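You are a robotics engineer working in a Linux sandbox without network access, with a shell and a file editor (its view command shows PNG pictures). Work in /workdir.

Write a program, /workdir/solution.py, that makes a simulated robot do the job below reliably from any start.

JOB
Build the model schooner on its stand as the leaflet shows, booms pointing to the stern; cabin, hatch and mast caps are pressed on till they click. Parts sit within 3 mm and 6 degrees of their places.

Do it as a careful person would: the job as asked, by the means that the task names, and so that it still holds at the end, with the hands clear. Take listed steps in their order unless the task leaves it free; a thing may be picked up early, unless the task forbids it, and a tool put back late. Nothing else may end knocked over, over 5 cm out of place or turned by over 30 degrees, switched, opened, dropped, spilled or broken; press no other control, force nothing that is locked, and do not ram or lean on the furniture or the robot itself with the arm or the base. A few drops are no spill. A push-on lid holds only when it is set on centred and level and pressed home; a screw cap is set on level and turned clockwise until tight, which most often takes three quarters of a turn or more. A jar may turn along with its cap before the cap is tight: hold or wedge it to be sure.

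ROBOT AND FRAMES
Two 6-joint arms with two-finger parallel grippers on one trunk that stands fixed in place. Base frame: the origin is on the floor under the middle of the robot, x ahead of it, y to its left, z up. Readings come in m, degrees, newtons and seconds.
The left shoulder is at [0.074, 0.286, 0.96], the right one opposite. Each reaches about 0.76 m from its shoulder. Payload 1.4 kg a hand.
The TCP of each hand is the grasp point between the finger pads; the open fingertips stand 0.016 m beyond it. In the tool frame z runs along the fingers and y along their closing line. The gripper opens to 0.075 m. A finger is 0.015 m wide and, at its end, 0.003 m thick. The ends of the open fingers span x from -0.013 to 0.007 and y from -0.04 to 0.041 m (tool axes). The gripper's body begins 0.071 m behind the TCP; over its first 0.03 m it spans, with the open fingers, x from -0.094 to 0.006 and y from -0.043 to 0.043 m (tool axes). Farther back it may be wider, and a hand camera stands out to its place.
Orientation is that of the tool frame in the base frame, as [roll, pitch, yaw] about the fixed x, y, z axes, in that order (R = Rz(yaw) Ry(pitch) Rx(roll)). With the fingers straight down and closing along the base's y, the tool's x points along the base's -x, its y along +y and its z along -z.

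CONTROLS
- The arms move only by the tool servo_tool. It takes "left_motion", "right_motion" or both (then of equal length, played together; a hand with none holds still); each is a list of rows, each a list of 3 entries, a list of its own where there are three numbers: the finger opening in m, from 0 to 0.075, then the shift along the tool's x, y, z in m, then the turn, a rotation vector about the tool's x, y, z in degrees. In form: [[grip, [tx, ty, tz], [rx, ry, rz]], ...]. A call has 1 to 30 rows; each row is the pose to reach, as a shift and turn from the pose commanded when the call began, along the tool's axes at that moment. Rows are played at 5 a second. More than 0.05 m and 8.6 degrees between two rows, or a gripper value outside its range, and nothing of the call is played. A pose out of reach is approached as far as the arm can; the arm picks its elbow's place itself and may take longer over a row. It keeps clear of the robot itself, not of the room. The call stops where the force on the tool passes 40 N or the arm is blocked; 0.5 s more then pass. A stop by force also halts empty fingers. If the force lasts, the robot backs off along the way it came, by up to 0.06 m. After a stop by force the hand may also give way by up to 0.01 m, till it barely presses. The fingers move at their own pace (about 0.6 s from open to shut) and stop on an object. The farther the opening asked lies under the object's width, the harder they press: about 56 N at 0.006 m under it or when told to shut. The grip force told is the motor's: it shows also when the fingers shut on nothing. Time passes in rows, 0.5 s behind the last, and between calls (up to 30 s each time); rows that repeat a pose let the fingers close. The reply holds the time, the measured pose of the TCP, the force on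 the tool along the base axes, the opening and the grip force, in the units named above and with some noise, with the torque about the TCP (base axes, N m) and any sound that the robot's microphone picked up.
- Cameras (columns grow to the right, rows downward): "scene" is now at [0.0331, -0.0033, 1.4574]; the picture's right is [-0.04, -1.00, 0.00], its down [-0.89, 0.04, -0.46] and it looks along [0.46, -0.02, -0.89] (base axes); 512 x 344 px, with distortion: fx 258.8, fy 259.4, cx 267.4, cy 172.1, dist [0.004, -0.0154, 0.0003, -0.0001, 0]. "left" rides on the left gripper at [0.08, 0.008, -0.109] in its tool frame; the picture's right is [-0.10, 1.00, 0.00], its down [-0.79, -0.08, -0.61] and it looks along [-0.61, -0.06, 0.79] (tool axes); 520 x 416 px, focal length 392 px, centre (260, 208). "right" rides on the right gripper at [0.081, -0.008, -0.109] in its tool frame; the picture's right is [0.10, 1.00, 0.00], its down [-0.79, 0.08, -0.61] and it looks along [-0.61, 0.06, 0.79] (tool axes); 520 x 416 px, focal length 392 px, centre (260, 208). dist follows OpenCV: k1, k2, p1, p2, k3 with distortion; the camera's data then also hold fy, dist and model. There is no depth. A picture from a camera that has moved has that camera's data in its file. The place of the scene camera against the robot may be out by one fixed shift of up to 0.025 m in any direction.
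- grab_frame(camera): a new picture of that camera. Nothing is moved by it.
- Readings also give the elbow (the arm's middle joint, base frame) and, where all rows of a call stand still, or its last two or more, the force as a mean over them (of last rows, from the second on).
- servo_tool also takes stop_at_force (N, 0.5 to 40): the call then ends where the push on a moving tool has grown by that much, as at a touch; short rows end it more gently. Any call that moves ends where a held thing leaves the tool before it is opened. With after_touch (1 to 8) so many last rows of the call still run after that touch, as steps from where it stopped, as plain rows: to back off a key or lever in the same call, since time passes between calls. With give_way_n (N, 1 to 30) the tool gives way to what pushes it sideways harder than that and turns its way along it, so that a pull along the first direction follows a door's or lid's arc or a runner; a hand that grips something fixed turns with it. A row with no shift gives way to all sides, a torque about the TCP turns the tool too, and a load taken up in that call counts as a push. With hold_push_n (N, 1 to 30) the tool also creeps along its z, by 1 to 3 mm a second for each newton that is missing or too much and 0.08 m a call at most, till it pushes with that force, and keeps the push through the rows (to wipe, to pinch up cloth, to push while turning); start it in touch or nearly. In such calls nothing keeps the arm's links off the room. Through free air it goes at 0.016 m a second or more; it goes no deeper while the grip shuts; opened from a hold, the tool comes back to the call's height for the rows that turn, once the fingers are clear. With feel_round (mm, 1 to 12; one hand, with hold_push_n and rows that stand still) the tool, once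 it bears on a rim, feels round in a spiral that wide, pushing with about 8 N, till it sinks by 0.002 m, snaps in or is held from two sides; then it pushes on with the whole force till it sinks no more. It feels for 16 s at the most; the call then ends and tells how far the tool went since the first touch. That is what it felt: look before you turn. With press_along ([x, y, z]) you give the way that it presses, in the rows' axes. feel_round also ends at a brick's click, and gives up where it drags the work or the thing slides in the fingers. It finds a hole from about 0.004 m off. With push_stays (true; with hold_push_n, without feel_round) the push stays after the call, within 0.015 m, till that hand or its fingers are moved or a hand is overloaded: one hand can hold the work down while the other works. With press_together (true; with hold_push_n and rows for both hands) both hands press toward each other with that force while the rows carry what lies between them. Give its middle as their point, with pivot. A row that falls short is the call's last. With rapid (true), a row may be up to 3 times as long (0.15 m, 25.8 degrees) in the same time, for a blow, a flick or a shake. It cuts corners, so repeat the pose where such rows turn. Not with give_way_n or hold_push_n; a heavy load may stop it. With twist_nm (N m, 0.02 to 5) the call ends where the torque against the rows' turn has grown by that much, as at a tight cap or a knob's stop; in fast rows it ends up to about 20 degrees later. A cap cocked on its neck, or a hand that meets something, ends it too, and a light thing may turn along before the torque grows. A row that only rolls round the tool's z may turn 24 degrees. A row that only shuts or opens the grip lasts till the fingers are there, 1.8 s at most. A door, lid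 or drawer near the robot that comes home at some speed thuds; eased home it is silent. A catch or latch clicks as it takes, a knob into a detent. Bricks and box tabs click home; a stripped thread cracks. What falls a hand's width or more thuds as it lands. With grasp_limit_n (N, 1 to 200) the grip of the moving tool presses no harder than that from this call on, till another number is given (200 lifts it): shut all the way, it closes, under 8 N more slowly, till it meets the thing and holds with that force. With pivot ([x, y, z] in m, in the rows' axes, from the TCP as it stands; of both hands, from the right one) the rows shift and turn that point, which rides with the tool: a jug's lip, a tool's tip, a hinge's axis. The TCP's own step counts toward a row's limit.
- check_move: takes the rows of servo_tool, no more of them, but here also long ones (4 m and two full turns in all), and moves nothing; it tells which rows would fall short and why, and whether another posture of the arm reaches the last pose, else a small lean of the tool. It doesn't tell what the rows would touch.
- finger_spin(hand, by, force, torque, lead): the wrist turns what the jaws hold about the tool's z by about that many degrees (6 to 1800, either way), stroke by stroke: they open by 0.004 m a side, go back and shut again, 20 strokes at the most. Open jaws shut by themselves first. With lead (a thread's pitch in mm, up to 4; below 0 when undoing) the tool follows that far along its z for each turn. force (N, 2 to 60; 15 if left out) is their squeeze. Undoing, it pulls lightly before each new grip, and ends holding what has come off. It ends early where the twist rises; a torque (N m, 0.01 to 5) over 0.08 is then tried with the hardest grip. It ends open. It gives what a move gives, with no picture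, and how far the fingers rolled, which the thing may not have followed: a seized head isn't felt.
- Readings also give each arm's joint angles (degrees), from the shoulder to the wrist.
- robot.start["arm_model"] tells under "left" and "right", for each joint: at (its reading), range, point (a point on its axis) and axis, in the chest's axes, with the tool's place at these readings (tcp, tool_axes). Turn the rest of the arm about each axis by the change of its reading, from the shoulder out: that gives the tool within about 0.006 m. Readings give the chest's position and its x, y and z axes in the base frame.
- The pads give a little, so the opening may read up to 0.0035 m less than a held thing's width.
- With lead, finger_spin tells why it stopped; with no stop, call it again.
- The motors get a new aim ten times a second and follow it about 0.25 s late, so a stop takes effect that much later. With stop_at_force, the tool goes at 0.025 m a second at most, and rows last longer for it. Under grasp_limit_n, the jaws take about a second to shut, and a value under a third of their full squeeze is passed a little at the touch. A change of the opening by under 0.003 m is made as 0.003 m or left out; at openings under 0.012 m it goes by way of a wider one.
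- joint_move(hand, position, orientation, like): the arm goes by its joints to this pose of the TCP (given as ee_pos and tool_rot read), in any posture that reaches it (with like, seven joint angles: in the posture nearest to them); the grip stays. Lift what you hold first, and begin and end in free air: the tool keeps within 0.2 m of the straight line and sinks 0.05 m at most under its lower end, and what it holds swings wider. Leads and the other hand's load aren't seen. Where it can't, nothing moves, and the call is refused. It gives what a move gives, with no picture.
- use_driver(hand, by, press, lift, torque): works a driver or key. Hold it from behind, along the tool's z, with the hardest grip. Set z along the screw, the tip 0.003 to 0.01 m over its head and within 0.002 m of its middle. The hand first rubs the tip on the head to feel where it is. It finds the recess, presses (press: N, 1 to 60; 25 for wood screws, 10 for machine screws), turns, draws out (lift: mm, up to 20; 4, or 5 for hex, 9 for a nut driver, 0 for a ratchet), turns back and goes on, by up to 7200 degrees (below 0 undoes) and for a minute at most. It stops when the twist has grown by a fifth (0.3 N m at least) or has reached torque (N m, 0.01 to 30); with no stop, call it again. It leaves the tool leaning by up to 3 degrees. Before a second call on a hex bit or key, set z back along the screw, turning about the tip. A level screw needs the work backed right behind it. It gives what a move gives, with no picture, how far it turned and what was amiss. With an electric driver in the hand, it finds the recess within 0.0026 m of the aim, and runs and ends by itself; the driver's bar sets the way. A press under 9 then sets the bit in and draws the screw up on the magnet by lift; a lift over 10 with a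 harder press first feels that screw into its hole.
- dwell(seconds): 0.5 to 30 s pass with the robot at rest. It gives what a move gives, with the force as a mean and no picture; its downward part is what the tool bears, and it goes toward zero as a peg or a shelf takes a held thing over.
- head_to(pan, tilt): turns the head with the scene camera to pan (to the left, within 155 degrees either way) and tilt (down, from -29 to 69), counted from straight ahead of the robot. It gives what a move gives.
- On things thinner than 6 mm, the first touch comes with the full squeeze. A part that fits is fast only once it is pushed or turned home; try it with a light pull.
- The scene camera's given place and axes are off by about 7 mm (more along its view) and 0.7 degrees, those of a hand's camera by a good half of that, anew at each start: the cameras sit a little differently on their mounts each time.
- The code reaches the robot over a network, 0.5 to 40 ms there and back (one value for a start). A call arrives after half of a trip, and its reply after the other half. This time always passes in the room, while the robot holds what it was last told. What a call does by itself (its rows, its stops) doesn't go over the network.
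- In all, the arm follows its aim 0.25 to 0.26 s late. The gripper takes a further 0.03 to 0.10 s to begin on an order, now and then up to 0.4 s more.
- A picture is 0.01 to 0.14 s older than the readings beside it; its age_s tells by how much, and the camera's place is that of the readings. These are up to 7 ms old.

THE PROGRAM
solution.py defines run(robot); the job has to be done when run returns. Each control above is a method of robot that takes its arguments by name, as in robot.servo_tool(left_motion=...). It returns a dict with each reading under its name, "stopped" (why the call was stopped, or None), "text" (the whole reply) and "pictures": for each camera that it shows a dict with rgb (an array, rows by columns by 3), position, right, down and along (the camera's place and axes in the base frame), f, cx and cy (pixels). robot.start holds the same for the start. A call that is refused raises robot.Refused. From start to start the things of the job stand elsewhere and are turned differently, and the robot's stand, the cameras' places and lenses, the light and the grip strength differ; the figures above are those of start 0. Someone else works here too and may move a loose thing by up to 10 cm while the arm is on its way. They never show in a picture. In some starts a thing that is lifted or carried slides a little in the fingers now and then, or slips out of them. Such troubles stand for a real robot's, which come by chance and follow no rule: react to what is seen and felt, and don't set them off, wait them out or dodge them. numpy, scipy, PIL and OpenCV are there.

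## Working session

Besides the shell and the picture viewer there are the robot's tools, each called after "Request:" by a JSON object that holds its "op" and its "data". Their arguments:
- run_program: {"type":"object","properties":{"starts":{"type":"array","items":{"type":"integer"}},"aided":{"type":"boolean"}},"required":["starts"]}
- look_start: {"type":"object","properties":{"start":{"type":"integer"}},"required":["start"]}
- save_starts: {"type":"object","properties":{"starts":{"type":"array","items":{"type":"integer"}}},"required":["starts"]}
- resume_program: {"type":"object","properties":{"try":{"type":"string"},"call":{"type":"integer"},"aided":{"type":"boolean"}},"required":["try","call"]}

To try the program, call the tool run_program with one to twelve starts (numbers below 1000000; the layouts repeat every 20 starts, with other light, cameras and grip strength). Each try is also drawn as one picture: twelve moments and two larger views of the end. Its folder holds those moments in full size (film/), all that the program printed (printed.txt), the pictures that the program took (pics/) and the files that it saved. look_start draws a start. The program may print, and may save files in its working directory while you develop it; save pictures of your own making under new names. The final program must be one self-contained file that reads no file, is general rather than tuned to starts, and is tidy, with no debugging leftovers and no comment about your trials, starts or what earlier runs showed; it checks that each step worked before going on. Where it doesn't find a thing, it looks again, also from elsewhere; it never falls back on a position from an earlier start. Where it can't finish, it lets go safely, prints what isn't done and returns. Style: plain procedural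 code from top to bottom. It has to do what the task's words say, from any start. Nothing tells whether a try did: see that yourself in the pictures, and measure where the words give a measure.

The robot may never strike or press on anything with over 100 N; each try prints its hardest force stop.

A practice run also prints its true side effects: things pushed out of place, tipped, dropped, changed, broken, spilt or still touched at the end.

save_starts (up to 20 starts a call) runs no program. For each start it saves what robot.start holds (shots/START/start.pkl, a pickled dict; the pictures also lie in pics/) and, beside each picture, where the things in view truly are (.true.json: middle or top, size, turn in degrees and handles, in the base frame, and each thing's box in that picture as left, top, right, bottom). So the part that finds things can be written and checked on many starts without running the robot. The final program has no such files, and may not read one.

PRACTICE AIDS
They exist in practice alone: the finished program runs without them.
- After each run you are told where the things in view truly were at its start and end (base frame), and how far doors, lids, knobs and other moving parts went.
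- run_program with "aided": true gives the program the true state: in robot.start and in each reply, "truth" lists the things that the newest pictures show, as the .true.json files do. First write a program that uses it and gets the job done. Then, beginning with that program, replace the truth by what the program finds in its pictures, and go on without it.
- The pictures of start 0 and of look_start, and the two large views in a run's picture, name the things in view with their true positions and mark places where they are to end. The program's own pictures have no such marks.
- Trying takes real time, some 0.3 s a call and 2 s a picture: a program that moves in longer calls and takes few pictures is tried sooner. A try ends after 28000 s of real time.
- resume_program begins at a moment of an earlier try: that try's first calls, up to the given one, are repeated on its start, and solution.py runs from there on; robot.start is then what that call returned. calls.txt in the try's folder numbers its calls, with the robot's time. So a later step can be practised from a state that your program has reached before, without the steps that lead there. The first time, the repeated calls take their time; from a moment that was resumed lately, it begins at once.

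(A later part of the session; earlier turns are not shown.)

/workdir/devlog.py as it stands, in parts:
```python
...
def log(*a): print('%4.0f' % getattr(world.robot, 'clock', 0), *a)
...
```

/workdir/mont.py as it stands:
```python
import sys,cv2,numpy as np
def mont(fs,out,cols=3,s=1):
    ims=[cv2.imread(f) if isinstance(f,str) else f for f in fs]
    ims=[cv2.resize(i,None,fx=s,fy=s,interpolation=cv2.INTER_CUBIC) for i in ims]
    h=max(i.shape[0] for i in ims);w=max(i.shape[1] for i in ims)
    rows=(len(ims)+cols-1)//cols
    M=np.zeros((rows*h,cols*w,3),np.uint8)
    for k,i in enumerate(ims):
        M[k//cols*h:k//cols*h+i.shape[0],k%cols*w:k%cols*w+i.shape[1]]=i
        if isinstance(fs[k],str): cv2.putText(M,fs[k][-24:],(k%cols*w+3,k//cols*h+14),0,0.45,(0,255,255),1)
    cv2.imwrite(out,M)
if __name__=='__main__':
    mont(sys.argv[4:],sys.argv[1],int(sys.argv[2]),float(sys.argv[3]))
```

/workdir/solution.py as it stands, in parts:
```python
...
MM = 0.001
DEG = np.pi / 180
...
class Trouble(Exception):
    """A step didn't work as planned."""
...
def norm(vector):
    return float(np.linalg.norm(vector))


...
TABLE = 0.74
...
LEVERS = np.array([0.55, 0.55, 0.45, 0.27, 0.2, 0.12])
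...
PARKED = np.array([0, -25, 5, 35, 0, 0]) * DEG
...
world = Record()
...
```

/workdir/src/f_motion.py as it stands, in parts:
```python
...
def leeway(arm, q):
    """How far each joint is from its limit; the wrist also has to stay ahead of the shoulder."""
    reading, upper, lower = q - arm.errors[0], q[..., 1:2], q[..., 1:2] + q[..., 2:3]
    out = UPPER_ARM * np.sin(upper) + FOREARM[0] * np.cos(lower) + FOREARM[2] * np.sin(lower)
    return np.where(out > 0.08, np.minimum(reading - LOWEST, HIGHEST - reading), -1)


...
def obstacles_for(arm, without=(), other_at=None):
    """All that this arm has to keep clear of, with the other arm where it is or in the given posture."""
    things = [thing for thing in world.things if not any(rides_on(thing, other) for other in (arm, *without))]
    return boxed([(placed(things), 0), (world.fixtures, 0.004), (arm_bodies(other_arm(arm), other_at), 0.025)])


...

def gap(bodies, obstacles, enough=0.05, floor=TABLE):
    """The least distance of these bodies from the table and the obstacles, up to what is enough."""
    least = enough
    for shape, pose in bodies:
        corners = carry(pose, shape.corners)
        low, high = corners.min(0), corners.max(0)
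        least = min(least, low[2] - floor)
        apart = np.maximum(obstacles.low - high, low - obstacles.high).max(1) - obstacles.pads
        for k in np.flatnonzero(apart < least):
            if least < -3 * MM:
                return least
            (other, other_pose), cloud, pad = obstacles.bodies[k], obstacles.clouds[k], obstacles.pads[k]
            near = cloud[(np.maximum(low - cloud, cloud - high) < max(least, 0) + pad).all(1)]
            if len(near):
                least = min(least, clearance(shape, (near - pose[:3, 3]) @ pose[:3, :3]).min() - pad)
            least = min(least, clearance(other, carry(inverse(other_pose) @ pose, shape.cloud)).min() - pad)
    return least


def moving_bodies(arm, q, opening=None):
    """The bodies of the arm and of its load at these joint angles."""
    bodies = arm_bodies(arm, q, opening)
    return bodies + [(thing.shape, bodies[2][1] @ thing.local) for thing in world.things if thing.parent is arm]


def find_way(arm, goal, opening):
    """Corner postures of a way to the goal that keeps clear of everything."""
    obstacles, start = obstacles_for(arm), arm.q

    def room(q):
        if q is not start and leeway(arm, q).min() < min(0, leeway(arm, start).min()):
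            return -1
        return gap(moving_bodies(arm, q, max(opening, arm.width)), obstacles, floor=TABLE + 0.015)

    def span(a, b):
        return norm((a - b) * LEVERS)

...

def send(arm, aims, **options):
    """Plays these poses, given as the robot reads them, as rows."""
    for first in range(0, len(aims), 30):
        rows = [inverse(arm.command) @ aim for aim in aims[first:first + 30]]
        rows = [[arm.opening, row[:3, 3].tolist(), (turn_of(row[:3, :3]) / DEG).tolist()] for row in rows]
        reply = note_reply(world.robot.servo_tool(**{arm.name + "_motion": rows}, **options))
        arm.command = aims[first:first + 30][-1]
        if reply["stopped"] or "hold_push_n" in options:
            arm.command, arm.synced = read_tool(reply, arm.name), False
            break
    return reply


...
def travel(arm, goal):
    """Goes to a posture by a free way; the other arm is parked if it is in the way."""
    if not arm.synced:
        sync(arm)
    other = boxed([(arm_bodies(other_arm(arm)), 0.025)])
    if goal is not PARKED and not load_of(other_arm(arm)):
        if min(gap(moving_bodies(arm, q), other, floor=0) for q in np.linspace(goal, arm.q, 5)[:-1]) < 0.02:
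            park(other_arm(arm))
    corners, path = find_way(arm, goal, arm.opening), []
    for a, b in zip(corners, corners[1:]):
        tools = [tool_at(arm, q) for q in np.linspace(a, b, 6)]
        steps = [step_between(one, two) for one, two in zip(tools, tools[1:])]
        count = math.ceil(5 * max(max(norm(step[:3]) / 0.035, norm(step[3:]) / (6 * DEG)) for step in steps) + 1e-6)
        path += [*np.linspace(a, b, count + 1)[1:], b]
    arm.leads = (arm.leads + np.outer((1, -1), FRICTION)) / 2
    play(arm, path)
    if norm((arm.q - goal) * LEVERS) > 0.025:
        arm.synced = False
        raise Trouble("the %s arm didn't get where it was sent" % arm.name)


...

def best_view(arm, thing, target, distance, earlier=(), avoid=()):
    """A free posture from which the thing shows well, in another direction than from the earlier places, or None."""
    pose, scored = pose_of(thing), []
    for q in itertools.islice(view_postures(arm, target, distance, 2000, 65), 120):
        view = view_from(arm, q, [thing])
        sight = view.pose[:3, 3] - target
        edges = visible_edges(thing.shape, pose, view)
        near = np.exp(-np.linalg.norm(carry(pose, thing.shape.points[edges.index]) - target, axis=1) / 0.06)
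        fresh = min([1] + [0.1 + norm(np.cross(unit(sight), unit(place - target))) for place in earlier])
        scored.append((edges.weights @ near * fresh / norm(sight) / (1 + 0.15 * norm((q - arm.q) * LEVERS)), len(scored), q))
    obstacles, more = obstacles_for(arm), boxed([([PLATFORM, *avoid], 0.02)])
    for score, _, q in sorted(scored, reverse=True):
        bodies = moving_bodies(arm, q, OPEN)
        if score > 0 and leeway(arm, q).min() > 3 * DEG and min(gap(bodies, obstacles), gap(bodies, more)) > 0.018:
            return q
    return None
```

```bash
cd /workdir; cat src/i_work.py exp6.py devlog.py fake1.py oracle.py
```

```text
# ---------------------------------------------------------------- picking up and putting down

def tool_for(thing, place, spin, height):
    """The tool's pose with the held part that high over a station."""
    return shifted(pose_of(place) @ spin, Z * height) @ inverse(thing.local)


def widest_opening(arm, thing, tool, width):
    """The widest opening with which the hand is about as free as with the least one, and its way out."""
    obstacles, options = obstacles_for(arm, [thing], PARKED), []
    for slack in (SLACK, 0.014, 0.024):
        found = examine(arm, thing.shape, pose_of(thing), tool, width, 0, obstacles, -0.3 * MM, slack)
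        if found:
            options.append((min(found.room, 0.003) + 0.03 * slack, min(OPEN, width + slack), found.out))
    if not options:
        raise Trouble("no room for the fingers at the " + thing.name)
    return max(options, key=lambda option: option[0])[1:]


def note_grip(arm, thing, plan):
    """The part rides on the hand now, centred between the pads and turned as they press it."""
    tool = pose_of(arm)
    attach(thing, arm)
    loosen(thing, spread((0.3, 3, 0.3), (3, 0.7, 3)), tool @ frame(Z * 0.008))
    pose, across = pose_of(thing), tool[:3, 1]
    contact = carry(pose @ plan.grip, Z * 0.008)
    rows = [(*across, *np.cross(contact - pose[:3, 3], across), (tool[:3, 3] - contact) @ across)] / np.array(0.2 * MM)
    lines = [(0, 0, 0, *np.cross(line, across), -line @ across) for line in pose[:3, :3].T[plan.lines]]
    rows = np.vstack([rows, np.array(lines) / (0.6 * DEG)])
    learn(thing, arm, rows[:, :6].T @ rows[:, :6], rows[:, :6].T @ rows[:, 6])
    thing.width, thing.pinched = plan.width, arm.width


def pick(thing, plan):
    arm = plan.arm
    thing.local = thing.local @ plan.spins[0]
    arm.opening, out = widest_opening(arm, thing, pose_of(thing) @ plan.grip, plan.width)
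    travel(arm, joints_or_trouble(arm, shifted(pose_of(thing) @ plan.grip, out)))
    view = look(arm)
    say("hover", thing, view)  #D
    run_in(arm, shifted(pose_of(thing) @ plan.grip, out - unit(out) * 0.01), unit(out) * 0.01)
    view = look(arm)
    say("near", thing, view)  #D
    tool = pose_of(thing) @ plan.grip
    glide(arm, shifted(tool, unit(out) * 0.02))
    for _ in range(3):
        glide(arm, tool, 0.006)
        miss = norm(step_between(pose_of(arm), tool)[:3])
        log("  grip miss", step_between(pose_of(arm), tool) * 1000)  #D
        if miss < 1.2 * MM:
            break
        glide(arm, shifted(tool, unit(out) * 0.008))
    set_opening(arm, 0)
    log("  width", round(arm.width * 1000, 1), "of", round(plan.width * 1000, 1), "moved", step_between(tool, pose_of(arm)) * 1000)  #D
    note_grip(arm, thing, plan)
    up = Z * (thing.depth + HOVER)
    glide(arm, shifted(pose_of(arm), up if thing.depth or reach(arm, shifted(tool, up + Z * 0.004)) is not None else out * 0.7), free=False)
    thing.depth = 0
    say("lifted", thing, look(arm))  #D


def let_go(arm, thing, place, plan):
    tool = pose_of(arm)
    attach(thing, place.parent)
    opening, out = widest_opening(arm, thing, tool, thing.width)
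    set_opening(arm, opening)
    thing.depth = place.depth
    loosen(thing, spread(1.0, 2))
    glide(arm, shifted(tool, out), free=False)


def put_down(thing, plan):
    arm, place, spin = plan.arm, plan.to, plan.spins[1]
    travel(arm, joints_or_trouble(arm, tool_for(thing, place, spin, HOVER)))
    look(arm)
    run_in(arm, tool_for(thing, place, spin, 0.006), Z * 0.008)
    glide(arm, tool_for(thing, place, spin, -1.5 * MM), 0.002, free=False)
    log("  put", step_between(pose_of(place) @ spin, pose_of(thing)) * 1000)  #D
    let_go(arm, thing, place, plan)
    loosen(thing, spread(1.5, 3))
    say("put down", thing, look(arm))  #D


def entry_points(thing):
    """Where a part first meets its seat, in its own frame."""
    return np.array([(0, 0, thing.shape.corners[:, 2].min())] + [(STERN_PIN * MM, 0, 0)] * (thing.name in PLANKS))


def offset_from(thing, place):
    """How far a held part's entry is beside its seat's line, and how far over the seat."""
    offsets = carry(pose_of(thing), entry_points(thing)) - carry(pose_of(place), entry_points(thing))
    return np.linalg.norm(offsets[:, :2], axis=1).max(), offsets[:, 2].mean()


def press_down(arm, force, rows=10):
    reply = send(arm, [arm.command] * rows, hold_push_n=force, press_along=(-pose_of(arm)[2, :3]).tolist())
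    log("  press", force, reply["stopped"], reply[arm.name + "_force"], [line for line in reply["text"].split("\n") if not line.startswith(("left", "right", "chest", "head", "clock"))][:3], set(reply) - KEYS)  #D
    return reply


def insert(thing, plan):
    arm, place, spin, watcher = plan.arm, plan.to, plan.spins[1], other_arm(plan.arm)
    travel(arm, joints_or_trouble(arm, tool_for(thing, place, spin, place.depth + HOVER)))
    loosen(thing, spread((1, 0.1, 1), (0.3, 2, 0.3)), pose_of(arm))
    say("over", thing, look(arm), place.parent)  #D
    seated = tool_for(thing, place, spin, 0)
    avoid = [body for tool in (seated, shifted(seated, plan.outs[1])) for body in arm_bodies(arm, joints_for(arm.parent.local, tool))]
    target = carry(pose_of(thing), entry_points(thing).mean(0))
    posture = best_view(watcher, thing, target, 0.24, [pose_of(arm.camera)[:3, 3]], avoid)
    if posture is not None:
        watcher.opening = OPEN
        travel(watcher, posture)
        say("watch", thing, look(watcher), place.parent)  #D
    eyes = [arm] + [watcher] * (posture is not None)
    for attempt in range(4):
        for _ in range(3):
            for _ in range(3):
                run_in(arm, tool_for(thing, place, spin, place.depth + 0.003), Z * 0.01)
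                log("  run in", np.array(offset_from(thing, place)) * 1000 - (0, place.depth * 1000))  #D
                if offset_from(thing, place)[0] < 0.35 * MM:
                    break
            for eye in eyes:
                view = look(eye)
                say(eye.name, thing, view, place.parent)  #D
            log("  seen", np.array(offset_from(thing, place)) * 1000 - (0, place.depth * 1000))  #D
            if offset_from(thing, place)[0] < 0.6 * MM:
                break
        aim = place.depth - 0.007
        glide(arm, shifted(pose_of(arm), Z * (aim - offset_from(thing, place)[1])), 0.002, free=False)
        log("  entered", np.array(offset_from(thing, place)) * 1000 - (0, place.depth * 1000))  #D
        if offset_from(thing, place)[1] < place.depth - 0.0035 or thing.name in CLICKING:
            break
        glide(arm, shifted(pose_of(arm), Z * 0.012), free=False)
    else:
        raise Trouble("the %s doesn't go in" % thing.name)
    while aim > -1.5 * MM:
        aim = max(aim - 0.025, -2 * MM)
        glide(arm, tool_for(thing, place, spin, aim), 0.004, free=False)
        log("  down", np.array(offset_from(thing, place)) * 1000, aim)  #D
    if thing.name in CLICKING:
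        for force in (8, 16, 28):
            press_down(arm, force)
            log("  pressed", np.array(offset_from(thing, place)) * 1000)  #D
        sync(arm)
    let_go(arm, thing, place, plan)
    loosen(world.fitted["stand"], spread((1.5, 1.5, 0), (0, 0, 1)))
    for eye in eyes:
        view = look(eye)
        say("after " + eye.name, thing, view, place.parent)  #D
    log("  result", step_between(place.local @ spin, thing.local) * (1000, 1000, 1000, 57, 57, 57))  #D
    reset(thing, place.parent, place.local, spread(0.2, (0.3, 0.3, 0.3 if thing.name != "mast" else 0.01)))
    park(watcher)


def transfer(thing, stations):
    """Moves a part to a final one of these stations."""
    for _ in range(4):
        plan = route_to(thing, stations)
        if not plan:
            raise Trouble("no way to move the " + thing.name)
        log(thing.name, plan.arm.name, "legs", plan.legs, "value", round(plan.value, 1), "width", plan.width, "tilt", round(np.degrees(np.arccos(-(pose_of(thing) @ plan.spins[0] @ plan.grip)[2, 2]))))  #D
        pick(thing, plan)
        final = plan.to.final
        plan.to = Record(**vars(plan.to) | dict(final=True))
        plan = plan_route(thing, [station(pose_of(thing)), plan.to], 1) or plan
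        (insert if plan.to.depth else put_down)(thing, plan)
        if final:
            return


def plan_drag(thing, shift):
    """An arm and a pose of its shut fingers on top of the thing from which they can drag it that far, or None."""
    pose, options = pose_of(thing), []
    tops = carry(pose, thing.shape.skin[thing.shape.skin[:, 3:6] @ pose[2, :3] > 0.7, :3])
    off = np.linalg.norm((tops - carry(pose, thing.shape.centre))[:, :2], axis=1) + 3 * (tops[:, 2].max() - tops[:, 2])
    top = tops[off.argmin()]
    for arm in world.arms.values():
        for yaw, tilt, roll in world.random.uniform(-1, 1, (300, 3)) * (np.pi, 50 * DEG, 25 * DEG):
            axes = turn(Z * yaw) @ turn(Y * tilt) @ turn(X * roll) @ DOWN
            tips = np.array([(7, 0, 16), (-5, 0, 16)]) * MM @ axes.T
            tool = frame(top - np.average(tips, 0, np.exp(-(tips[:, 2] - tips[:, 2].min()) / MM)), axes)
            cost = max(strain(arm, shifted(tool, step)) for step in (Z * 0.01, shift - Z * 0.003))
            options.append((cost + tilt ** 2 + 2 * roll ** 2, len(options), arm, tool))
    for cost, _, arm, tool in sorted(options)[:80]:
        obstacles = obstacles_for(arm, [thing], PARKED)
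        poses = [shifted(tool, step) for step in (Z * 0.01, shift / 2, shift)]
        if np.isfinite(cost) and all(room_at(arm, each, 0, obstacles) >= 0.004 for each in poses) and carry(tool, np.vstack(
                [PALM.corners, CAMERA_STALK[arm.name].corners]))[:, 2].min() > TABLE + 0.008:
            return arm, tool
    return None


def drag(thing, shift, arm, tool):
    """Presses the fingertips lightly on a thing and slides it over the table."""
    grip = inverse(pose_of(thing)) @ tool
    arm.opening = 0.03
    travel(arm, joints_or_trouble(arm, shifted(tool, Z * 0.012 - tool[:3, 2] * 0.025)))
    say("drag", thing, look(arm))  #D
    set_opening(arm, 0)
    tool = pose_of(thing) @ grip
    run_in(arm, shifted(tool, Z * 0.005), Z * 0.006)
    glide(arm, shifted(tool, -Z * 0.002), 0.002, free=False)
    log("  touch", step_between(tool, pose_of(arm)) * 1000)  #D
    count = math.ceil(norm(shift) / 0.005)
    aims = [shifted(arm.command, shift * max(0, k) / count) for k in range(-3, count + 1)]
    reply = send(arm, aims, hold_push_n=4, press_along=(-tool[2, :3]).tolist())
    log("  dragged", step_between(tool, pose_of(arm)) * 1000, shift, reply["stopped"], reply[arm.name + "_force"])  #D
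    thing.local = shifted(thing.local, (pose_of(arm) - tool)[:3, 3] * (1, 1, 0))
    glide(arm, shifted(pose_of(arm), Z * 0.012 - tool[:3, 2] * 0.025), free=False)
    loosen(thing, spread((6, 6, 0), (0, 0, 10)), frame(pose_of(thing)[:3, 3]))
    set_opening(arm, OPEN)
    say("dragged", thing, look(arm))  #D


def true_pose(t):
    k=TRUE[t['name']];sh=SHAPES[k];R=turn(Z*t['yaw']*DEG);ti=t['tilt']
    if ti>3: R=R@(turn(Y*ti*DEG) if k in('cask',) or k=='bowsprit' and ti<20 else turn(-Y*ti*DEG) if k=='helm' else turn(X*ti*DEG))
    P=frame(t['centre']-R@sh.centre,R)
    if k=='bowsprit' and ti<20: P=shifted(P,Z*(TABLE-carry(P,sh.corners)[:,2].min()))
    if k in PLANKS or k=='stand': P[2,3]=TABLE
    return P
def add(k,P,d=0,doubt=spread((1,1,.1),(.2,.2,.7))): world.things.append(add_node(k,P,doubt,shape=SHAPES[k],depth=d))
def seed():
    for t in world.robot.truth:
        k=TRUE.get(t['name'])
        if k and k not in('mast','jib','small gaff') and len(named(k))<1+(k in ROUND) and all(norm(carry(pose_of(o),o.shape.centre)-t['centre'])>.02 for o in named(k)): add(k,true_pose(t))
def run(robot):
    begin(robot);L,R=world.arms.values();world.fitted={};robot.truth=T=robot.start['truth']
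    m=sorted([t for t in T if t['name']=='model mast'],key=lambda t:-t['centre'][1])[0]
    tray=frame([*m['centre'][:2],TRAY_TOP],turn(Z*(m['yaw']+90)*DEG));add('tray',tray)
    for k,p,d in TRAY_SEATS: add(k,tray@frame(np.array([*p,0])*MM,turn(-Z*np.pi/2)),d*MM,spread((1,1,.2),.7))
    seed();stand=world.fitted['stand']=named('stand')[0]
    world.fixtures+=[(block((680,900),(-400,500),(740,1060),40),np.eye(4)),(block((0,900),(0,50),(740,1400),40),frame(Y*max(.47,max(carry(p,s.corners)[:,1].max() for s,p in placed(world.things))+.02)))]
    for a in (L,R): park(a);calibrate_mount(a,take_picture(a))
    world.fixtures[1]=(block((720,900),(-400,500),(740,1060),40),np.eye(4))
    for a,ts in ((L,('blue plank','stand','keel')),(R,('red plank','tray','stand'))):
        for k in ts:
            t=named(k)[0];travel(a,best_view(a,t,carry(pose_of(t),t.shape.centre),.38));say('lock',t,look(a));seed()
        park(a)
    world.table=ConvexHull(np.vstack([carry(p,s.corners)[:,:2] for s,p in placed(world.things)])).equations
    c=[]
    for x,y,yaw in world.random.uniform((.36,-.1,-115),(.5,.12,-70),(300,3)):
        s=frame((x,y,TABLE),turn(Z*yaw*DEG));n=[t for t in world.things if is_loose(t) and in_the_yard(t.name,pose_of(t),s)]
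        c.append((((x-.42)/.06)**2+(y/.08)**2+((yaw+95)/25)**2+sum(3 if t.name in PLANKS else 1.5 for t in n)+100*in_the_yard('tray',tray,s),len(c),s,n))
    _,_,world.site,n=min(c);log('site',world.site[:2,3]*1000,heading(world.site[:,0])/DEG,[t.name for t in n])
    def attempt(f,*a):
        try: f(*a);return True
        except Trouble as e:
            log('TROUBLE',e)
            if any(t.parent in (L,R) for t in world.things): raise
    for t in n:
        if t.name in PLANKS or pose_of(t)[2,2]>.95: attempt(transfer,t,free_stations(t,30,True))
    attempt(transfer,stand,[station(world.site,final=True)])
    for seat,(name,base,*_) in SEATS.items():
        ts=[t for t in named(name) if is_loose(t) and pose_of(t)[2,2]>.95]
        if not ts or base not in world.fitted: continue
        t=ts[0]
        for k in range(3):
            if attempt(transfer,t,seat_stations(seat)): world.fitted[seat]=t;break
            p=pose_of(t)[:3,3];sh=unit((np.array([.38,.3*np.sign(p[1]),0])-p)*(1,1,0))*.04
            d=plan_drag(t,sh) if not t.depth else None
            if not d: break
            attempt(drag,t,sh,*d)
        else: break
    for a in (L,R): park(a)


import pickle as _pickle, time as _time, traceback as _tb
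KEYS = set()
def log(*a): print('%4.0f' % getattr(world.robot, 'clock', 0), *a)
def say(what, thing, view, *more):
    out = []
    for t in (thing, *more):
        f = view.fits.get(t)
        out.append(t.name[:6] + (' %s%.2f/%.0f s%.0f' % ('' if f.good else 'BAD ', f.support, f.count, f.surprise) if f else ' unseen'))
    bad = [t.name[:6] for t, f in view.fits.items() if f and not f.good and t is not thing]
    e = [t for t in world.robot.truth if TRUE.get(t['name']) == thing.name]
    c = carry(pose_of(thing), thing.shape.centre)
    e = min((np.array(t['centre']) - c for t in e), key=norm, default=None)
    log('  #%d' % world.robot.pics, what, *out, 'n%d' % len(view.fits), *(['bad', *bad] if bad else []), *(['err', (e * 1000).round().astype(int)] if e is not None else []))
    world.robot.shots.append(dict(n=world.robot.pics, what=what, thing=thing.name, rgb=view.rgb, pose=pose_of(view.camera), focal=view.focal, centre=view.centre,
                                  things=[(t.name, pose_of(t), t is thing) for t in world.things], arms={h: (a.parent.local, a.q, a.width) for h, a in world.arms.items()}, hand=getattr(view.camera.parent, 'name', 'scene')))
TRUE = {'model stand':'stand','model cask':'cask','model bowsprit':'bowsprit','model cabin':'cabin','cargo hatch':'hatch','model mast':'mast','large gaff sail':'large gaff','small gaff sail':'small gaff','jib sail':'jib','model helm':'helm','black keel':'keel','red hull plank':'red plank','white hull plank':'white plank','yellow hull plank':'yellow plank','blue hull plank':'blue plank','model deck':'deck','mast cap':'cap'}
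class _Log:
    def __init__(self, robot):
        self._robot, self.start, self.Refused, self.log, self.tag = robot, robot.start, robot.Refused, [], ''
        self.log.append(dict(call='start', reply=robot.start)); self.clock = 0; self.pics = 0; self.truth = []; self.shots = []
    def __getattr__(self, name):
        def call(**kw):
            reply = getattr(self._robot, name)(**kw)
            arms = getattr(world, 'arms', {})
            self.clock = reply.get('clock', self.clock)
            if name == 'grab_frame': self.pics += 1; self.truth = reply.get('truth') or []
            if name == 'joint_move' and not KEYS: KEYS.update(reply, ["left joints allow a turn about the tool's z of", "right joints allow a turn about the tool's z of"])
            self.log.append(dict(call=name, kw=kw, reply=reply, tag=self.tag, command={h: a.command.copy() for h, a in arms.items()}))
            return reply
        return call
_run = run
def run(robot):
    np.set_printoptions(precision=1, suppress=True, linewidth=200)
    t0 = _time.time(); lg = _Log(robot)
    try: _run(lg)
    except Exception: print(_tb.format_exc()[-1200:])
    _pickle.dump(lg.log, open('log.pkl', 'wb')); _pickle.dump(lg.shots, open('shots.pkl', 'wb'))
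    print('\n' * 1 + 'clock', lg.clock, 'pics', lg.pics, 'calls', len(lg.log), 'real', round(_time.time() - t0), 'cpu', round(_time.process_time()))
import sys,pickle,json,glob,numpy as np,os
import solution as S
from scipy.spatial.transform import Rotation
src=open('fake0.py').read();exec(src[src.index('class Fake'):src.index('f=Fake')].replace("stopped=None,text=''","stopped=None,text='',clock=s.t,left_force=0,right_force=0"))
def measure_all(view): view.fits={};return view
S.measure_all=measure_all;S.calibrate_mount=lambda *a:True
f=Fake(int(sys.argv[1]));os.chdir('/tmp');S.run(f)
import dev;dev.load(globals());from dev import *
import json,os
KEY={'model stand':'stand','model cask':'cask','model bowsprit':'bowsprit','model cabin':'cabin','cargo hatch':'hatch','model mast':'mast','large gaff sail':'large gaff','small gaff sail':'small gaff','jib sail':'jib','model helm':'helm','black keel':'keel','red hull plank':'red plank','white hull plank':'white plank','yellow hull plank':'yellow plank','blue hull plank':'blue plank','model deck':'deck','mast cap':'cap'}
def layout(n):
    if not os.path.exists('v/layouts.pkl'):
        A={k:{} for k in range(20)}
        def add(k,ts):
            for t in ts or []:
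                if t['name'] in KEY and not any(u['name']==t['name'] and (norm(np.subtract(u['centre'],t['centre']))<.03 or KEY[t['name']] not in ROUND) for u in A[k].values()): A[k][len(A[k])]=t
        for k in range(20):
            for f in glob.glob(f'shots/{k}/pics/*.true.json'): add(k,json.load(open(f))['things'])
        for d in sorted(glob.glob('runs/01*/log.pkl')):
            for l in pickle.load(open(d,'rb'))[:60]: add(int(d.split('start')[1].split('/')[0])%20,l['reply'].get('truth'))
        pickle.dump({k:list(v.values()) for k,v in A.items()},open('v/layouts.pkl','wb'))
    return pickle.load(open('v/layouts.pkl','rb'))[n]
def true_pose(t):
    k=KEY[t['name']];sh=SHAPES[k];R=turn(Z*t['yaw']*DEG);ti=t['tilt']
    if ti>3: R=R@(turn(Y*ti*DEG) if k in('cask',) or k=='bowsprit' and ti<20 else turn(-Y*ti*DEG) if k=='helm' else turn(X*ti*DEG))
    P=frame(t['centre']-R@sh.centre,R)
    if k=='bowsprit' and ti<20: P=shifted(P,Z*(TABLE-carry(P,sh.corners)[:,2].min()))
    if k in PLANKS or k=='stand': P[2,3]=TABLE
    return P
def setup(n):
    begin(Record(start=pickle.load(open(f'shots/{n}/start.pkl','rb'))));T=layout(n);world.fitted={}
    for a in world.arms.values(): a.reading=PARKED-a.errors[0];update_arm(a)
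    def add(k,P,d=0): world.things.append(add_node(k,P,spread(1,1),shape=SHAPES[k],depth=d))
    m=sorted([t for t in T if t['name']=='model mast'],key=lambda t:-t['centre'][1])[0]
    tray=frame([*m['centre'][:2],TRAY_TOP],turn(Z*(m['yaw']+90)*DEG));add('tray',tray)
    for k,p,d in TRAY_SEATS: add(k,tray@frame(np.array([*p,0])*MM,turn(-Z*np.pi/2)),d*MM)
    for t in T:
        if KEY[t['name']] not in('mast','jib','small gaff'): add(KEY[t['name']],true_pose(t))
    world.table=ConvexHull(np.vstack([carry(p,s.corners)[:,:2] for s,p in placed(world.things)])).equations
    world.fixtures.append((block((0,900),(0,50),(740,1400),40),frame(Y*max(.46,max(carry(p,s.corners)[:,1].max() for s,p in placed(world.things))+.02))))
    world.fitted['stand']=named('stand')[0]
if __name__=='__main__':
    for n in range(20):
        setup(n);print(n,len(world.things),[k for k in SHAPES if len(named(k))<1+(k in ROUND) and k!='leaflet'])
    for n in GRIPS:
        t=time.time();g=grips_of(n);print(n,len(g.poses),np.percentile(g.costs,[0,10,50,90]),round(time.time()-t,1))
```

View /workdir/start0/pics/000_scene.png

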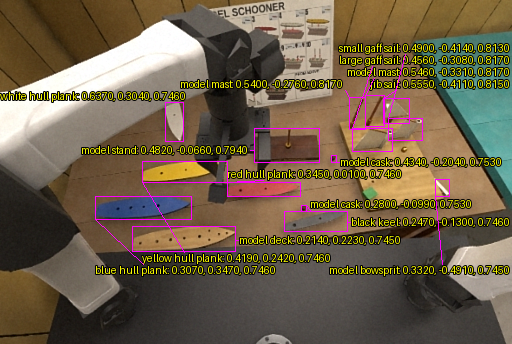

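```bash
cd /workdir; cat fake0.py dev.py draw.py rp.py top.py; ls v | head -50; ls runs
```

```text
import sys,pickle,json,glob,numpy as np,os
import solution as S
from scipy.spatial.transform import Rotation
class Fake:
    class Refused(Exception):pass
    def __init__(s,n):
        s.start=pickle.load(open(f'shots/{n}/start.pkl','rb'));s.start['truth']=json.load(open(glob.glob(f'shots/{n}/pics/*scene*.true.json')[0]))['things']
        s.T={h:S.read_tool(s.start,h) for h in S.HANDS};s.w={h:.075 for h in S.HANDS};s.t=0;s.n=0;s.p=0
        s.m={h:S.inverse(s.T[h])@S.make_view(s.start['pictures'][h]).pose for h in S.HANDS}
    def reply(s):
        r=dict(stopped=None,text='');s.n+=1;s.t+=.5
        for h in S.HANDS: r.update({h+'_ee_pos':s.T[h][:3,3],h+'_tool_rot':Rotation.from_matrix(s.T[h][:3,:3]).as_euler('xyz',degrees=True),h+'_width':s.w[h]})
        return r
    def servo_tool(s,**k):
        for h in S.HANDS:
            if h+'_motion' in k:
                last=np.eye(4)
                for g,t,r in k[h+'_motion']:
                    T=S.frame(t,S.turn(np.radians(r)));d=S.step_between(last,T);last=T;s.t+=.2
                    assert S.norm(d[:3])<.05 and S.norm(d[3:])<np.radians(8.6),d
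                s.T[h]=s.T[h]@T;s.w[h]=g
        return s.reply()
    def joint_move(s,hand,position,orientation): s.T[hand]=S.frame(position,Rotation.from_euler('xyz',orientation,degrees=True).as_matrix());return s.reply()
    def head_to(s,**k):return s.reply()
    def dwell(s,**k):return s.reply()
    def grab_frame(s,camera):
        p=dict(s.start['pictures'][camera]);s.p+=1
        if camera!='scene':
            C=s.T[camera]@s.m[camera];p.update(position=C[:3,3],right=C[:3,0],down=C[:3,1],along=C[:3,2])
        return dict(pictures={camera:p},truth=s.start['truth'])
f=Fake(int(sys.argv[1]));os.chdir('/tmp');S.run(f);print(f.t,f.n,f.p)
import pickle,glob,sys,time
import numpy as np
np.set_printoptions(precision=3, suppress=True, linewidth=200)
def load(g,files=None):
    src=''.join(open(f).read() for f in sorted(glob.glob('/workdir/src/*.py')) if files is None or f.split('/')[-1][0] in files)
    open('/tmp/_all.py','w').write(src)
    exec(compile(src,'/tmp/_all.py','exec'),g)
    exec(open('/workdir/draw.py').read(),g)
def overlay(view,things,s=2,crop=None,label='',flip=None):
    im=view.rgb[...,::-1].astype(np.float32)
    x0,y0,x1,y1=crop if crop is not None else (0,0,*view.size)
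    x0,y0=max(0,int(x0)),max(0,int(y0));im=im[y0:int(y1),x0:int(x1)]
    im=(255*np.clip(im/max(np.percentile(im,99.5),1),0,1)**.8).astype(np.uint8)
    im=cv2.resize(im,None,fx=s,fy=s,interpolation=cv2.INTER_CUBIC)
    for k,(shape,pose) in enumerate(things):
        e=visible_edges(shape,pose,view)
        for p in ((e.pixels-(x0,y0)+.5)*s-.5):
            cv2.circle(im,(int(p[0]*8),int(p[1]*8)),8,[(0,255,0),(255,0,255),(255,255,0),(0,0,255)][k%4],-1,cv2.LINE_AA,3)
    if (view.size[0]==520 if flip is None else flip): im=np.ascontiguousarray(im[::-1,::-1])
    cv2.putText(im,label,(3,12),0,.42,(0,255,255),1)
    return im
def around(view,shape,pose,half):
    c=np.clip(project(view,carry(pose,shape.centre)),half,view.size-half)
    return (c[0]-half,c[1]-half,c[0]+half,c[1]+half)
import dev;dev.load(globals());from dev import *
from mont import mont
KEY={'model stand':'stand','model cask':'cask','model bowsprit':'bowsprit','model cabin':'cabin','cargo hatch':'hatch','model mast':'mast','large gaff sail':'large gaff','small gaff sail':'small gaff','jib sail':'jib','model helm':'helm','black keel':'keel','red hull plank':'red plank','white hull plank':'white plank','yellow hull plank':'yellow plank','blue hull plank':'blue plank','model deck':'deck','mast cap':'cap'}
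def truths(L):
    T={}
    for l in L:
        for t in l['reply'].get('truth') or []:
            if t['name'] in KEY: T.setdefault((t['name'],tuple(np.round(t['centre'],2))),t)
    return list(T.values())
def truth_poses(t):
    k=KEY[t['name']];sh=SHAPES[k];Rz=turn(Z*t['yaw']*DEG);Rs=[Rz];ti=t['tilt']
    if k=='bowsprit' and ti<20: Rs=[Rz@turn(Y*9*DEG)]
    elif ti>3: Rs=[turn(Z*a*90*DEG)@Rz@turn(ax*ti*DEG) for a in range(4) for ax in(X,Y)] if k!='cask' else [turn(Z*a*DEG)@turn(Y*ti*DEG) for a in range(0,360,15)]
    P=[frame(t['centre']-R@sh.centre,R) for R in Rs]
    if k in PLANKS or k=='stand': P[0][2,3]=TABLE
    return P
def replay(path):
    L=pickle.load(open(path+'/log.pkl','rb'));begin(Record(start=L[0]['reply']));T=truths(L);out=[]
    for a in world.arms.values(): a.errors[0,3]=-4*DEG;a.parent.local=shifted(a.parent.local,[-.013,0,.004]);update_arm(a)
    m=sorted([t for t in T if t['name']=='model mast'],key=lambda t:-t['centre'][1])[0]
    world.things.append(add_node('tray',frame([*m['centre'][:2],TRAY_TOP],turn(Z*(m['yaw']+90)*DEG)),spread((1,1,.05),(.03,.03,.6)),shape=SHAPES['tray']))
    for t in T:
        P=truth_poses(t);n=KEY[t['name']]
        if len(P)==1: world.things.append(add_node(n,P[0],spread((1,1,.3),(.3,.3,.6)),shape=SHAPES[n]))
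    for l in L[1:]:
        if l['call']=='grab_frame':
            h=l['kw']['camera']
            if h=='scene':
                v=make_view(l['reply']['pictures'][h]);v.camera=add_node('scene',v.pose,spread(18,.8));aim_view(v)
            else:
                a=world.arms[h];world.robot.grab_frame=lambda camera:l['reply'];v=take_picture(a)
                if l['tag']=='mount': calibrate_mount(a,v);continue
            v.fits=measure_all(v);aim_view(v,world.things);v.own=v.blockers;v.hand=h;v.camera=None;v.things=[(t.name,pose_of(t)) for t in world.things];out.append(v)
        else: note_reply(l['reply'])
    return out,T
if __name__=='__main__':
    A={}
    for s in range(100,112):
        A[s]=replay(f'runs/010_start{s}');print(s,' '.join(f'{sum(f.good for f in v.fits.values())}/{len(v.fits)}' for v in A[s][0]),flush=True)
    pickle.dump(A,open('v/S.pkl','wb'))
import dev;dev.load(globals());from dev import *
import json,glob
from mont import mont
KEY={'model stand':'stand','model cask':'cask','model bowsprit':'bowsprit','model cabin':'cabin','cargo hatch':'hatch','model mast':'mast','large gaff sail':'large gaff','small gaff sail':'small gaff','jib sail':'jib','model helm':'helm','black keel':'keel','red hull plank':'red plank','white hull plank':'white plank','yellow hull plank':'yellow plank','blue hull plank':'blue plank','model deck':'deck'}
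COL={'keel':(0,0,0),'red plank':(0,0,255),'white plank':(200,200,200),'yellow plank':(0,200,220),'blue plank':(255,80,0),'deck':(90,160,220),'stand':(30,30,110),'hatch':(0,180,0),'cabin':(120,120,255),'helm':(0,120,255),'cask':(255,0,255),'bowsprit':(255,200,0)}
def truth(s):
    T={}
    for f in glob.glob(f'shots/{s}/pics/*.true.json'):
        for t in json.load(open(f))['things']: T[(t['name'],tuple(t['centre']))]=t
    return list(T.values())
def px(p): return np.int32(np.c_[(.62-p[...,1].ravel())*400,(.8-p[...,0].ravel())*400])
if __name__=='__main__':
  ims=[]
  for s in range(20):
    im=np.full((300,490,3),255,np.uint8);T=truth(s)
    for h in HANDS:
        for r in(.45,.53): cv2.circle(im,tuple(px(SHOULDERS[h][:3,3])[0].tolist()),int(r*400),(200,230,200))
    m=sorted([t for t in T if t['name']=='model mast'],key=lambda t:-t['centre'][1])[0]
    cv2.polylines(im,[cv2.convexHull(px(carry(frame(m['centre'],turn(Z*(m['yaw']+90)*DEG)),SHAPES['tray'].corners)))],True,(100,180,200))
    for t in T:
        k=KEY.get(t['name'])
        if not k:continue
        R=turn(Z*t['yaw']*DEG);sh=SHAPES[k];P=frame(t['centre']-R@sh.centre,R)
        (cv2.polylines(im,[cv2.convexHull(px(carry(P,sh.corners)))],True,COL[k],2) if k=='stand' else cv2.fillPoly(im,[cv2.convexHull(px(carry(P,sh.corners)))],COL.get(k,(120,120,120))))
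        if k=='stand':
            for x in(0,-.072): cv2.circle(im,tuple(px(carry(P,X*x))[0].tolist()),2,(0,0,0),-1)
        if k in('cabin','hatch','cask','bowsprit','helm'): cv2.putText(im,str(t['tilt']),tuple((px(P[:3,3])[0]+6).tolist()),0,.33,(0,0,0))
    cv2.drawMarker(im,tuple(px(np.array([.35,0,0]))[0].tolist()),(0,0,0));cv2.putText(im,f'{s} n={len(T)}',(3,14),0,.5,(0,0,0));cv2.rectangle(im,(0,0),(489,299),(0,0,0));ims.append(im)
  mont(ims,'v/a.png',4)
A.pkl
B.pkl
D.pkl
E.pkl
M.pkl
P.pkl
S.pkl
a.png
b.png
fit.pkl
ims_bowsprit.pkl
ims_cabin.pkl
ims_cask.pkl
ims_jib.pkl
ims_large.pkl
ims_mast.pkl
ims_small.pkl
ims_stand.pkl
layouts.pkl
m1.txt
m2.txt
002_start1
003_start0
004_start0
005_start1
006_start17
007_start0
007_start16
007_start17
007_start8
008_start16
008_start3
008_start9
009_start7
010_start100
010_start101
010_start102
010_start103
010_start104
010_start105
010_start106
010_start107
010_start108
010_start109
010_start110
010_start111
```

```bash
cd /workdir; export OMP_NUM_THREADS=1 OPENBLAS_NUM_THREADS=1
python - <<'E'
s=open('src/f_motion.py').read()
a=s.index('def find_way');b=s.index('def send(')
new='''def span(one, two):
    return np.linalg.norm((one - two) * LEVERS, axis=-1)


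def find_way(arm, goal):
    """Corner postures of a free way to the goal: two trees of postures grow from its ends till they meet."""
    obstacles, start, opening = obstacles_for(arm), arm.q, max(arm.opening, arm.width)
    limits = np.minimum(leeway(arm, start), 0) - 1e-9
    ends = [(gap(moving_bodies(arm, end, opening), obstacles, hopeless=-1) - 2 * MM, end) for end in (start, goal)]

    def advance(a, b, margin):
        done, last = 0.0, a
        while done < span(a, b):
            q = a + (b - a) * done / span(a, b)
            needed = min(margin, *(room + 8 * margin * span(q, end) for room, end in ends))
            spare = gap(moving_bodies(arm, q, opening), obstacles, needed + 0.04, hopeless=needed) - needed
            if spare < 0 or (leeway(arm, q) < limits).any():
                return last
            done, last = done + 0.6 * spare + 0.005, q
        return b

    def grow(tree, toward, margin):
        branch = tree[span(np.array([branch[-1] for branch in tree]), toward).argmin()]
        tip = advance(branch[-1], toward, margin)
        if tip is toward or span(tip, branch[-1]) > 0.01:
            tree.append(branch + [tip if tip is toward else 0.8 * tip + 0.2 * branch[-1]])
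        return tip is toward

    for margin, rounds in ((0.025, 120), (0.014, 250), (0.005, 500)):
        trees = [[start]], [[goal]]
        for k in range(rounds):
            near, far = trees[k % 2], trees[1 - k % 2]
            tip = near[world.random.integers(len(near))][-1]
            aim = tip + world.random.uniform() * (PARKED - tip) * (0, 1, 1, 0.5, 0.5, 0) * (k % 3 > 0)
            count = len(near)
            if k:
                grow(near, aim + world.random.normal(size=6) * world.random.uniform(0.02, 0.16) / np.sqrt(LEVERS), margin)
            if (len(near) > count or not k) and grow(far, near[-1][-1], margin):
                rest, corners = trees[0][-1][1:] + trees[1][-1][-2::-1], [start]
                while rest:
                    skip = next((n for n in range(len(rest) - 1, 0, -1) if advance(corners[-1], rest[n], margin) is rest[n]), 0)
                    corners, rest = corners + [rest[skip]], rest[skip + 1:]
                if k > 100 or margin < 0.02: log("  hard way", margin, k, len(corners))  #D
                return corners
    log("no way", [round(room * 1000) for room, _ in ends], start / DEG, goal / DEG)  #D
    raise Trouble("no free way for the %s arm" % arm.name)


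'''
s=s[:a]+new+s[b:]
s=s.replace('def gap(bodies, obstacles, enough=0.05, floor=TABLE):','def gap(bodies, obstacles, enough=0.05, floor=TABLE, hopeless=-3 * MM):').replace('if least < -3 * MM:','if least < hopeless:')
s=s.replace('find_way(arm, goal, arm.opening)','find_way(arm, goal)').replace('norm((arm.q - goal) * LEVERS)','span(arm.q, goal)').replace('norm((q - arm.q) * LEVERS)','span(q, arm.q)')
s=s.replace('\n\n\n\n\ndef best_view','\n\n\ndef best_view')
open('src/f_motion.py','w').write(s)
E
cat src/*.py exp6.py devlog.py > solution.py
for n in 4 5; do (timeout 500 python fake1.py $n > /tmp/f$n.txt 2>&1 &) ; done; sleep 100; grep -v -E '#|miss|width [0-9.]+ of|run in|seen|down|press|entered|result|put' /tmp/f4.txt /tmp/f5.txt | cut -c1-170
```

```text
/tmp/f4.txt:  40 site [491.  -43.8] -95.29226249910685 ['cask']
/tmp/f4.txt:  40 cask right legs 1 value 4.8 width 0.0137 tilt 51
/tmp/f4.txt:  65 stand right legs 1 value 3.7 width 0.0055 tilt 48
/tmp/f4.txt:  92 keel right legs 1 value 3.9 width 0.0259 tilt 23
/tmp/f4.txt: 139 red plank right legs 1 value 3.9 width 0.0427 tilt 23
/tmp/f4.txt: 177 TROUBLE no way to move the white plank
/tmp/f4.txt: 186   touch [-0.1  3.1 -2.2  7.1 -0.3  1.3]
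/tmp/f4.txt: 189   dragged [-40.    0.7  -2.2   7.2  -0.3   1.3] [-0. -0. -0.] None 0
/tmp/f4.txt: 191 white plank left legs 2 value 9.5 width 0.052700000000000004 tilt 15
/tmp/f4.txt: 228 white plank right legs 1 value 4.1 width 0.052700000000000004 tilt 23
/tmp/f4.txt: 269   hard way 0.014 64 3
/tmp/f4.txt: 273 yellow plank left legs 1 value 4.3 width 0.056299999999999996 tilt 44
/tmp/f4.txt: 317 blue plank left legs 1 value 4.3 width 0.0579 tilt 44
/tmp/f4.txt: 332   hard way 0.014 74 3
/tmp/f4.txt: 348   hard way 0.014 75 4
/tmp/f4.txt: 356 deck right legs 1 value 4.8 width 0.0589 tilt 39
/tmp/f4.txt: 397 bowsprit right legs 1 value 7.1 width 0.068 tilt 16
/tmp/f4.txt: 428   hard way 0.014 6 4
/tmp/f4.txt: 435 cask right legs 1 value 3.6 width 0.0137 tilt 18
/tmp/f4.txt: 477 mast right legs 1 value 3.2 width 0.0075 tilt 34
/tmp/f4.txt: 477   hard way 0.025 106 4
/tmp/f4.txt: 516 mast right legs 1 value 3.2 width 0.0075 tilt 34
/tmp/f4.txt: 516   hard way 0.014 227 5
/tmp/f4.txt: 555 large gaff right legs 1 value 4.6 width 0.0137 tilt 44
/tmp/f4.txt: 603 small gaff right legs 1 value 4.6 width 0.0137 tilt 54
/tmp/f4.txt: 652 TROUBLE no way to move the jib
/tmp/f4.txt:
/tmp/f4.txt:clock 655.8000000000102 pics 133 calls 399 real 42 cpu 40
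/tmp/f5.txt:  36 site [473.6   9.1] -97.95729146025229 ['bowsprit']
/tmp/f5.txt:  36 bowsprit right legs 1 value 3.1 width 0.0101 tilt 1
/tmp/f5.txt:  55 stand right legs 1 value 3.5 width 0.0055 tilt 43
/tmp/f5.txt:  84 keel left legs 1 value 5.1 width 0.0259 tilt 1
/tmp/f5.txt: 125 red plank right legs 1 value 3.9 width 0.0427 tilt 23
/tmp/f5.txt: 125   hard way 0.014 2 3
/tmp/f5.txt: 148   hard way 0.014 21 3
/tmp/f5.txt: 170 TROUBLE no way to move the white plank
/tmp/f5.txt: 179   touch [-0.3  2.9 -2.2  6.5  1.2  0.6]
/tmp/f5.txt: 182   dragged [-40.3   1.1  -2.2   6.6   1.2   0.6] [-0. -0. -0.] None 0
/tmp/f5.txt: 184 TROUBLE no way to move the white plank
/tmp/f5.txt: 192   touch [-0.3  2.8 -2.3  6.2  0.5 -0.4]
/tmp/f5.txt: 195   dragged [-40.3   0.6  -2.3   6.6   0.6  -0.4] [-0. -0. -0.] None 0
/tmp/f5.txt: 197 white plank left legs 1 value 5.8 width 0.050592 tilt 31
/tmp/f5.txt: 238 yellow plank left legs 1 value 4.0 width 0.056299999999999996 tilt 31
/tmp/f5.txt: 267 blue plank left legs 1 value 4.1 width 0.0579 tilt 21
/tmp/f5.txt: 287   hard way 0.014 57 4
/tmp/f5.txt: 309 deck left legs 1 value 4.7 width 0.0589 tilt 27
/tmp/f5.txt: 342 bowsprit right legs 1 value 4.6 width 0.0101 tilt 20
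/tmp/f5.txt: 383 cask right legs 1 value 3.5 width 0.0137 tilt 18
/tmp/f5.txt: 422 cask right legs 1 value 3.8 width 0.0137 tilt 41
/tmp/f5.txt: 450 mast right legs 1 value 3.2 width 0.0075 tilt 34
/tmp/f5.txt: 450   hard way 0.014 6 3
/tmp/f5.txt: 492 mast right legs 1 value 3.3 width 0.0075 tilt 19
/tmp/f5.txt: 492   hard way 0.025 119 4
/tmp/f5.txt: 512   hard way 0.014 4 4
/tmp/f5.txt: 529   hard way 0.014 205 3
/tmp/f5.txt: 534 large gaff right legs 2 value 7.7 width 0.0137 tilt 7
/tmp/f5.txt: 534   hard way 0.014 150 4
/tmp/f5.txt: 545   hard way 0.014 1 3
/tmp/f5.txt: 557 large gaff right legs 1 value 3.8 width 0.0137 tilt 51
/tmp/f5.txt: 573   hard way 0.014 6 3
/tmp/f5.txt: 593   hard way 0.014 77 4
/tmp/f5.txt: 597 small gaff right legs 1 value 4.0 width 0.0137 tilt 43
/tmp/f5.txt: 648 TROUBLE no way to move the jib
/tmp/f5.txt:
/tmp/f5.txt:clock 652.4000000000091 pics 129 calls 407 real 41 cpu 40
```

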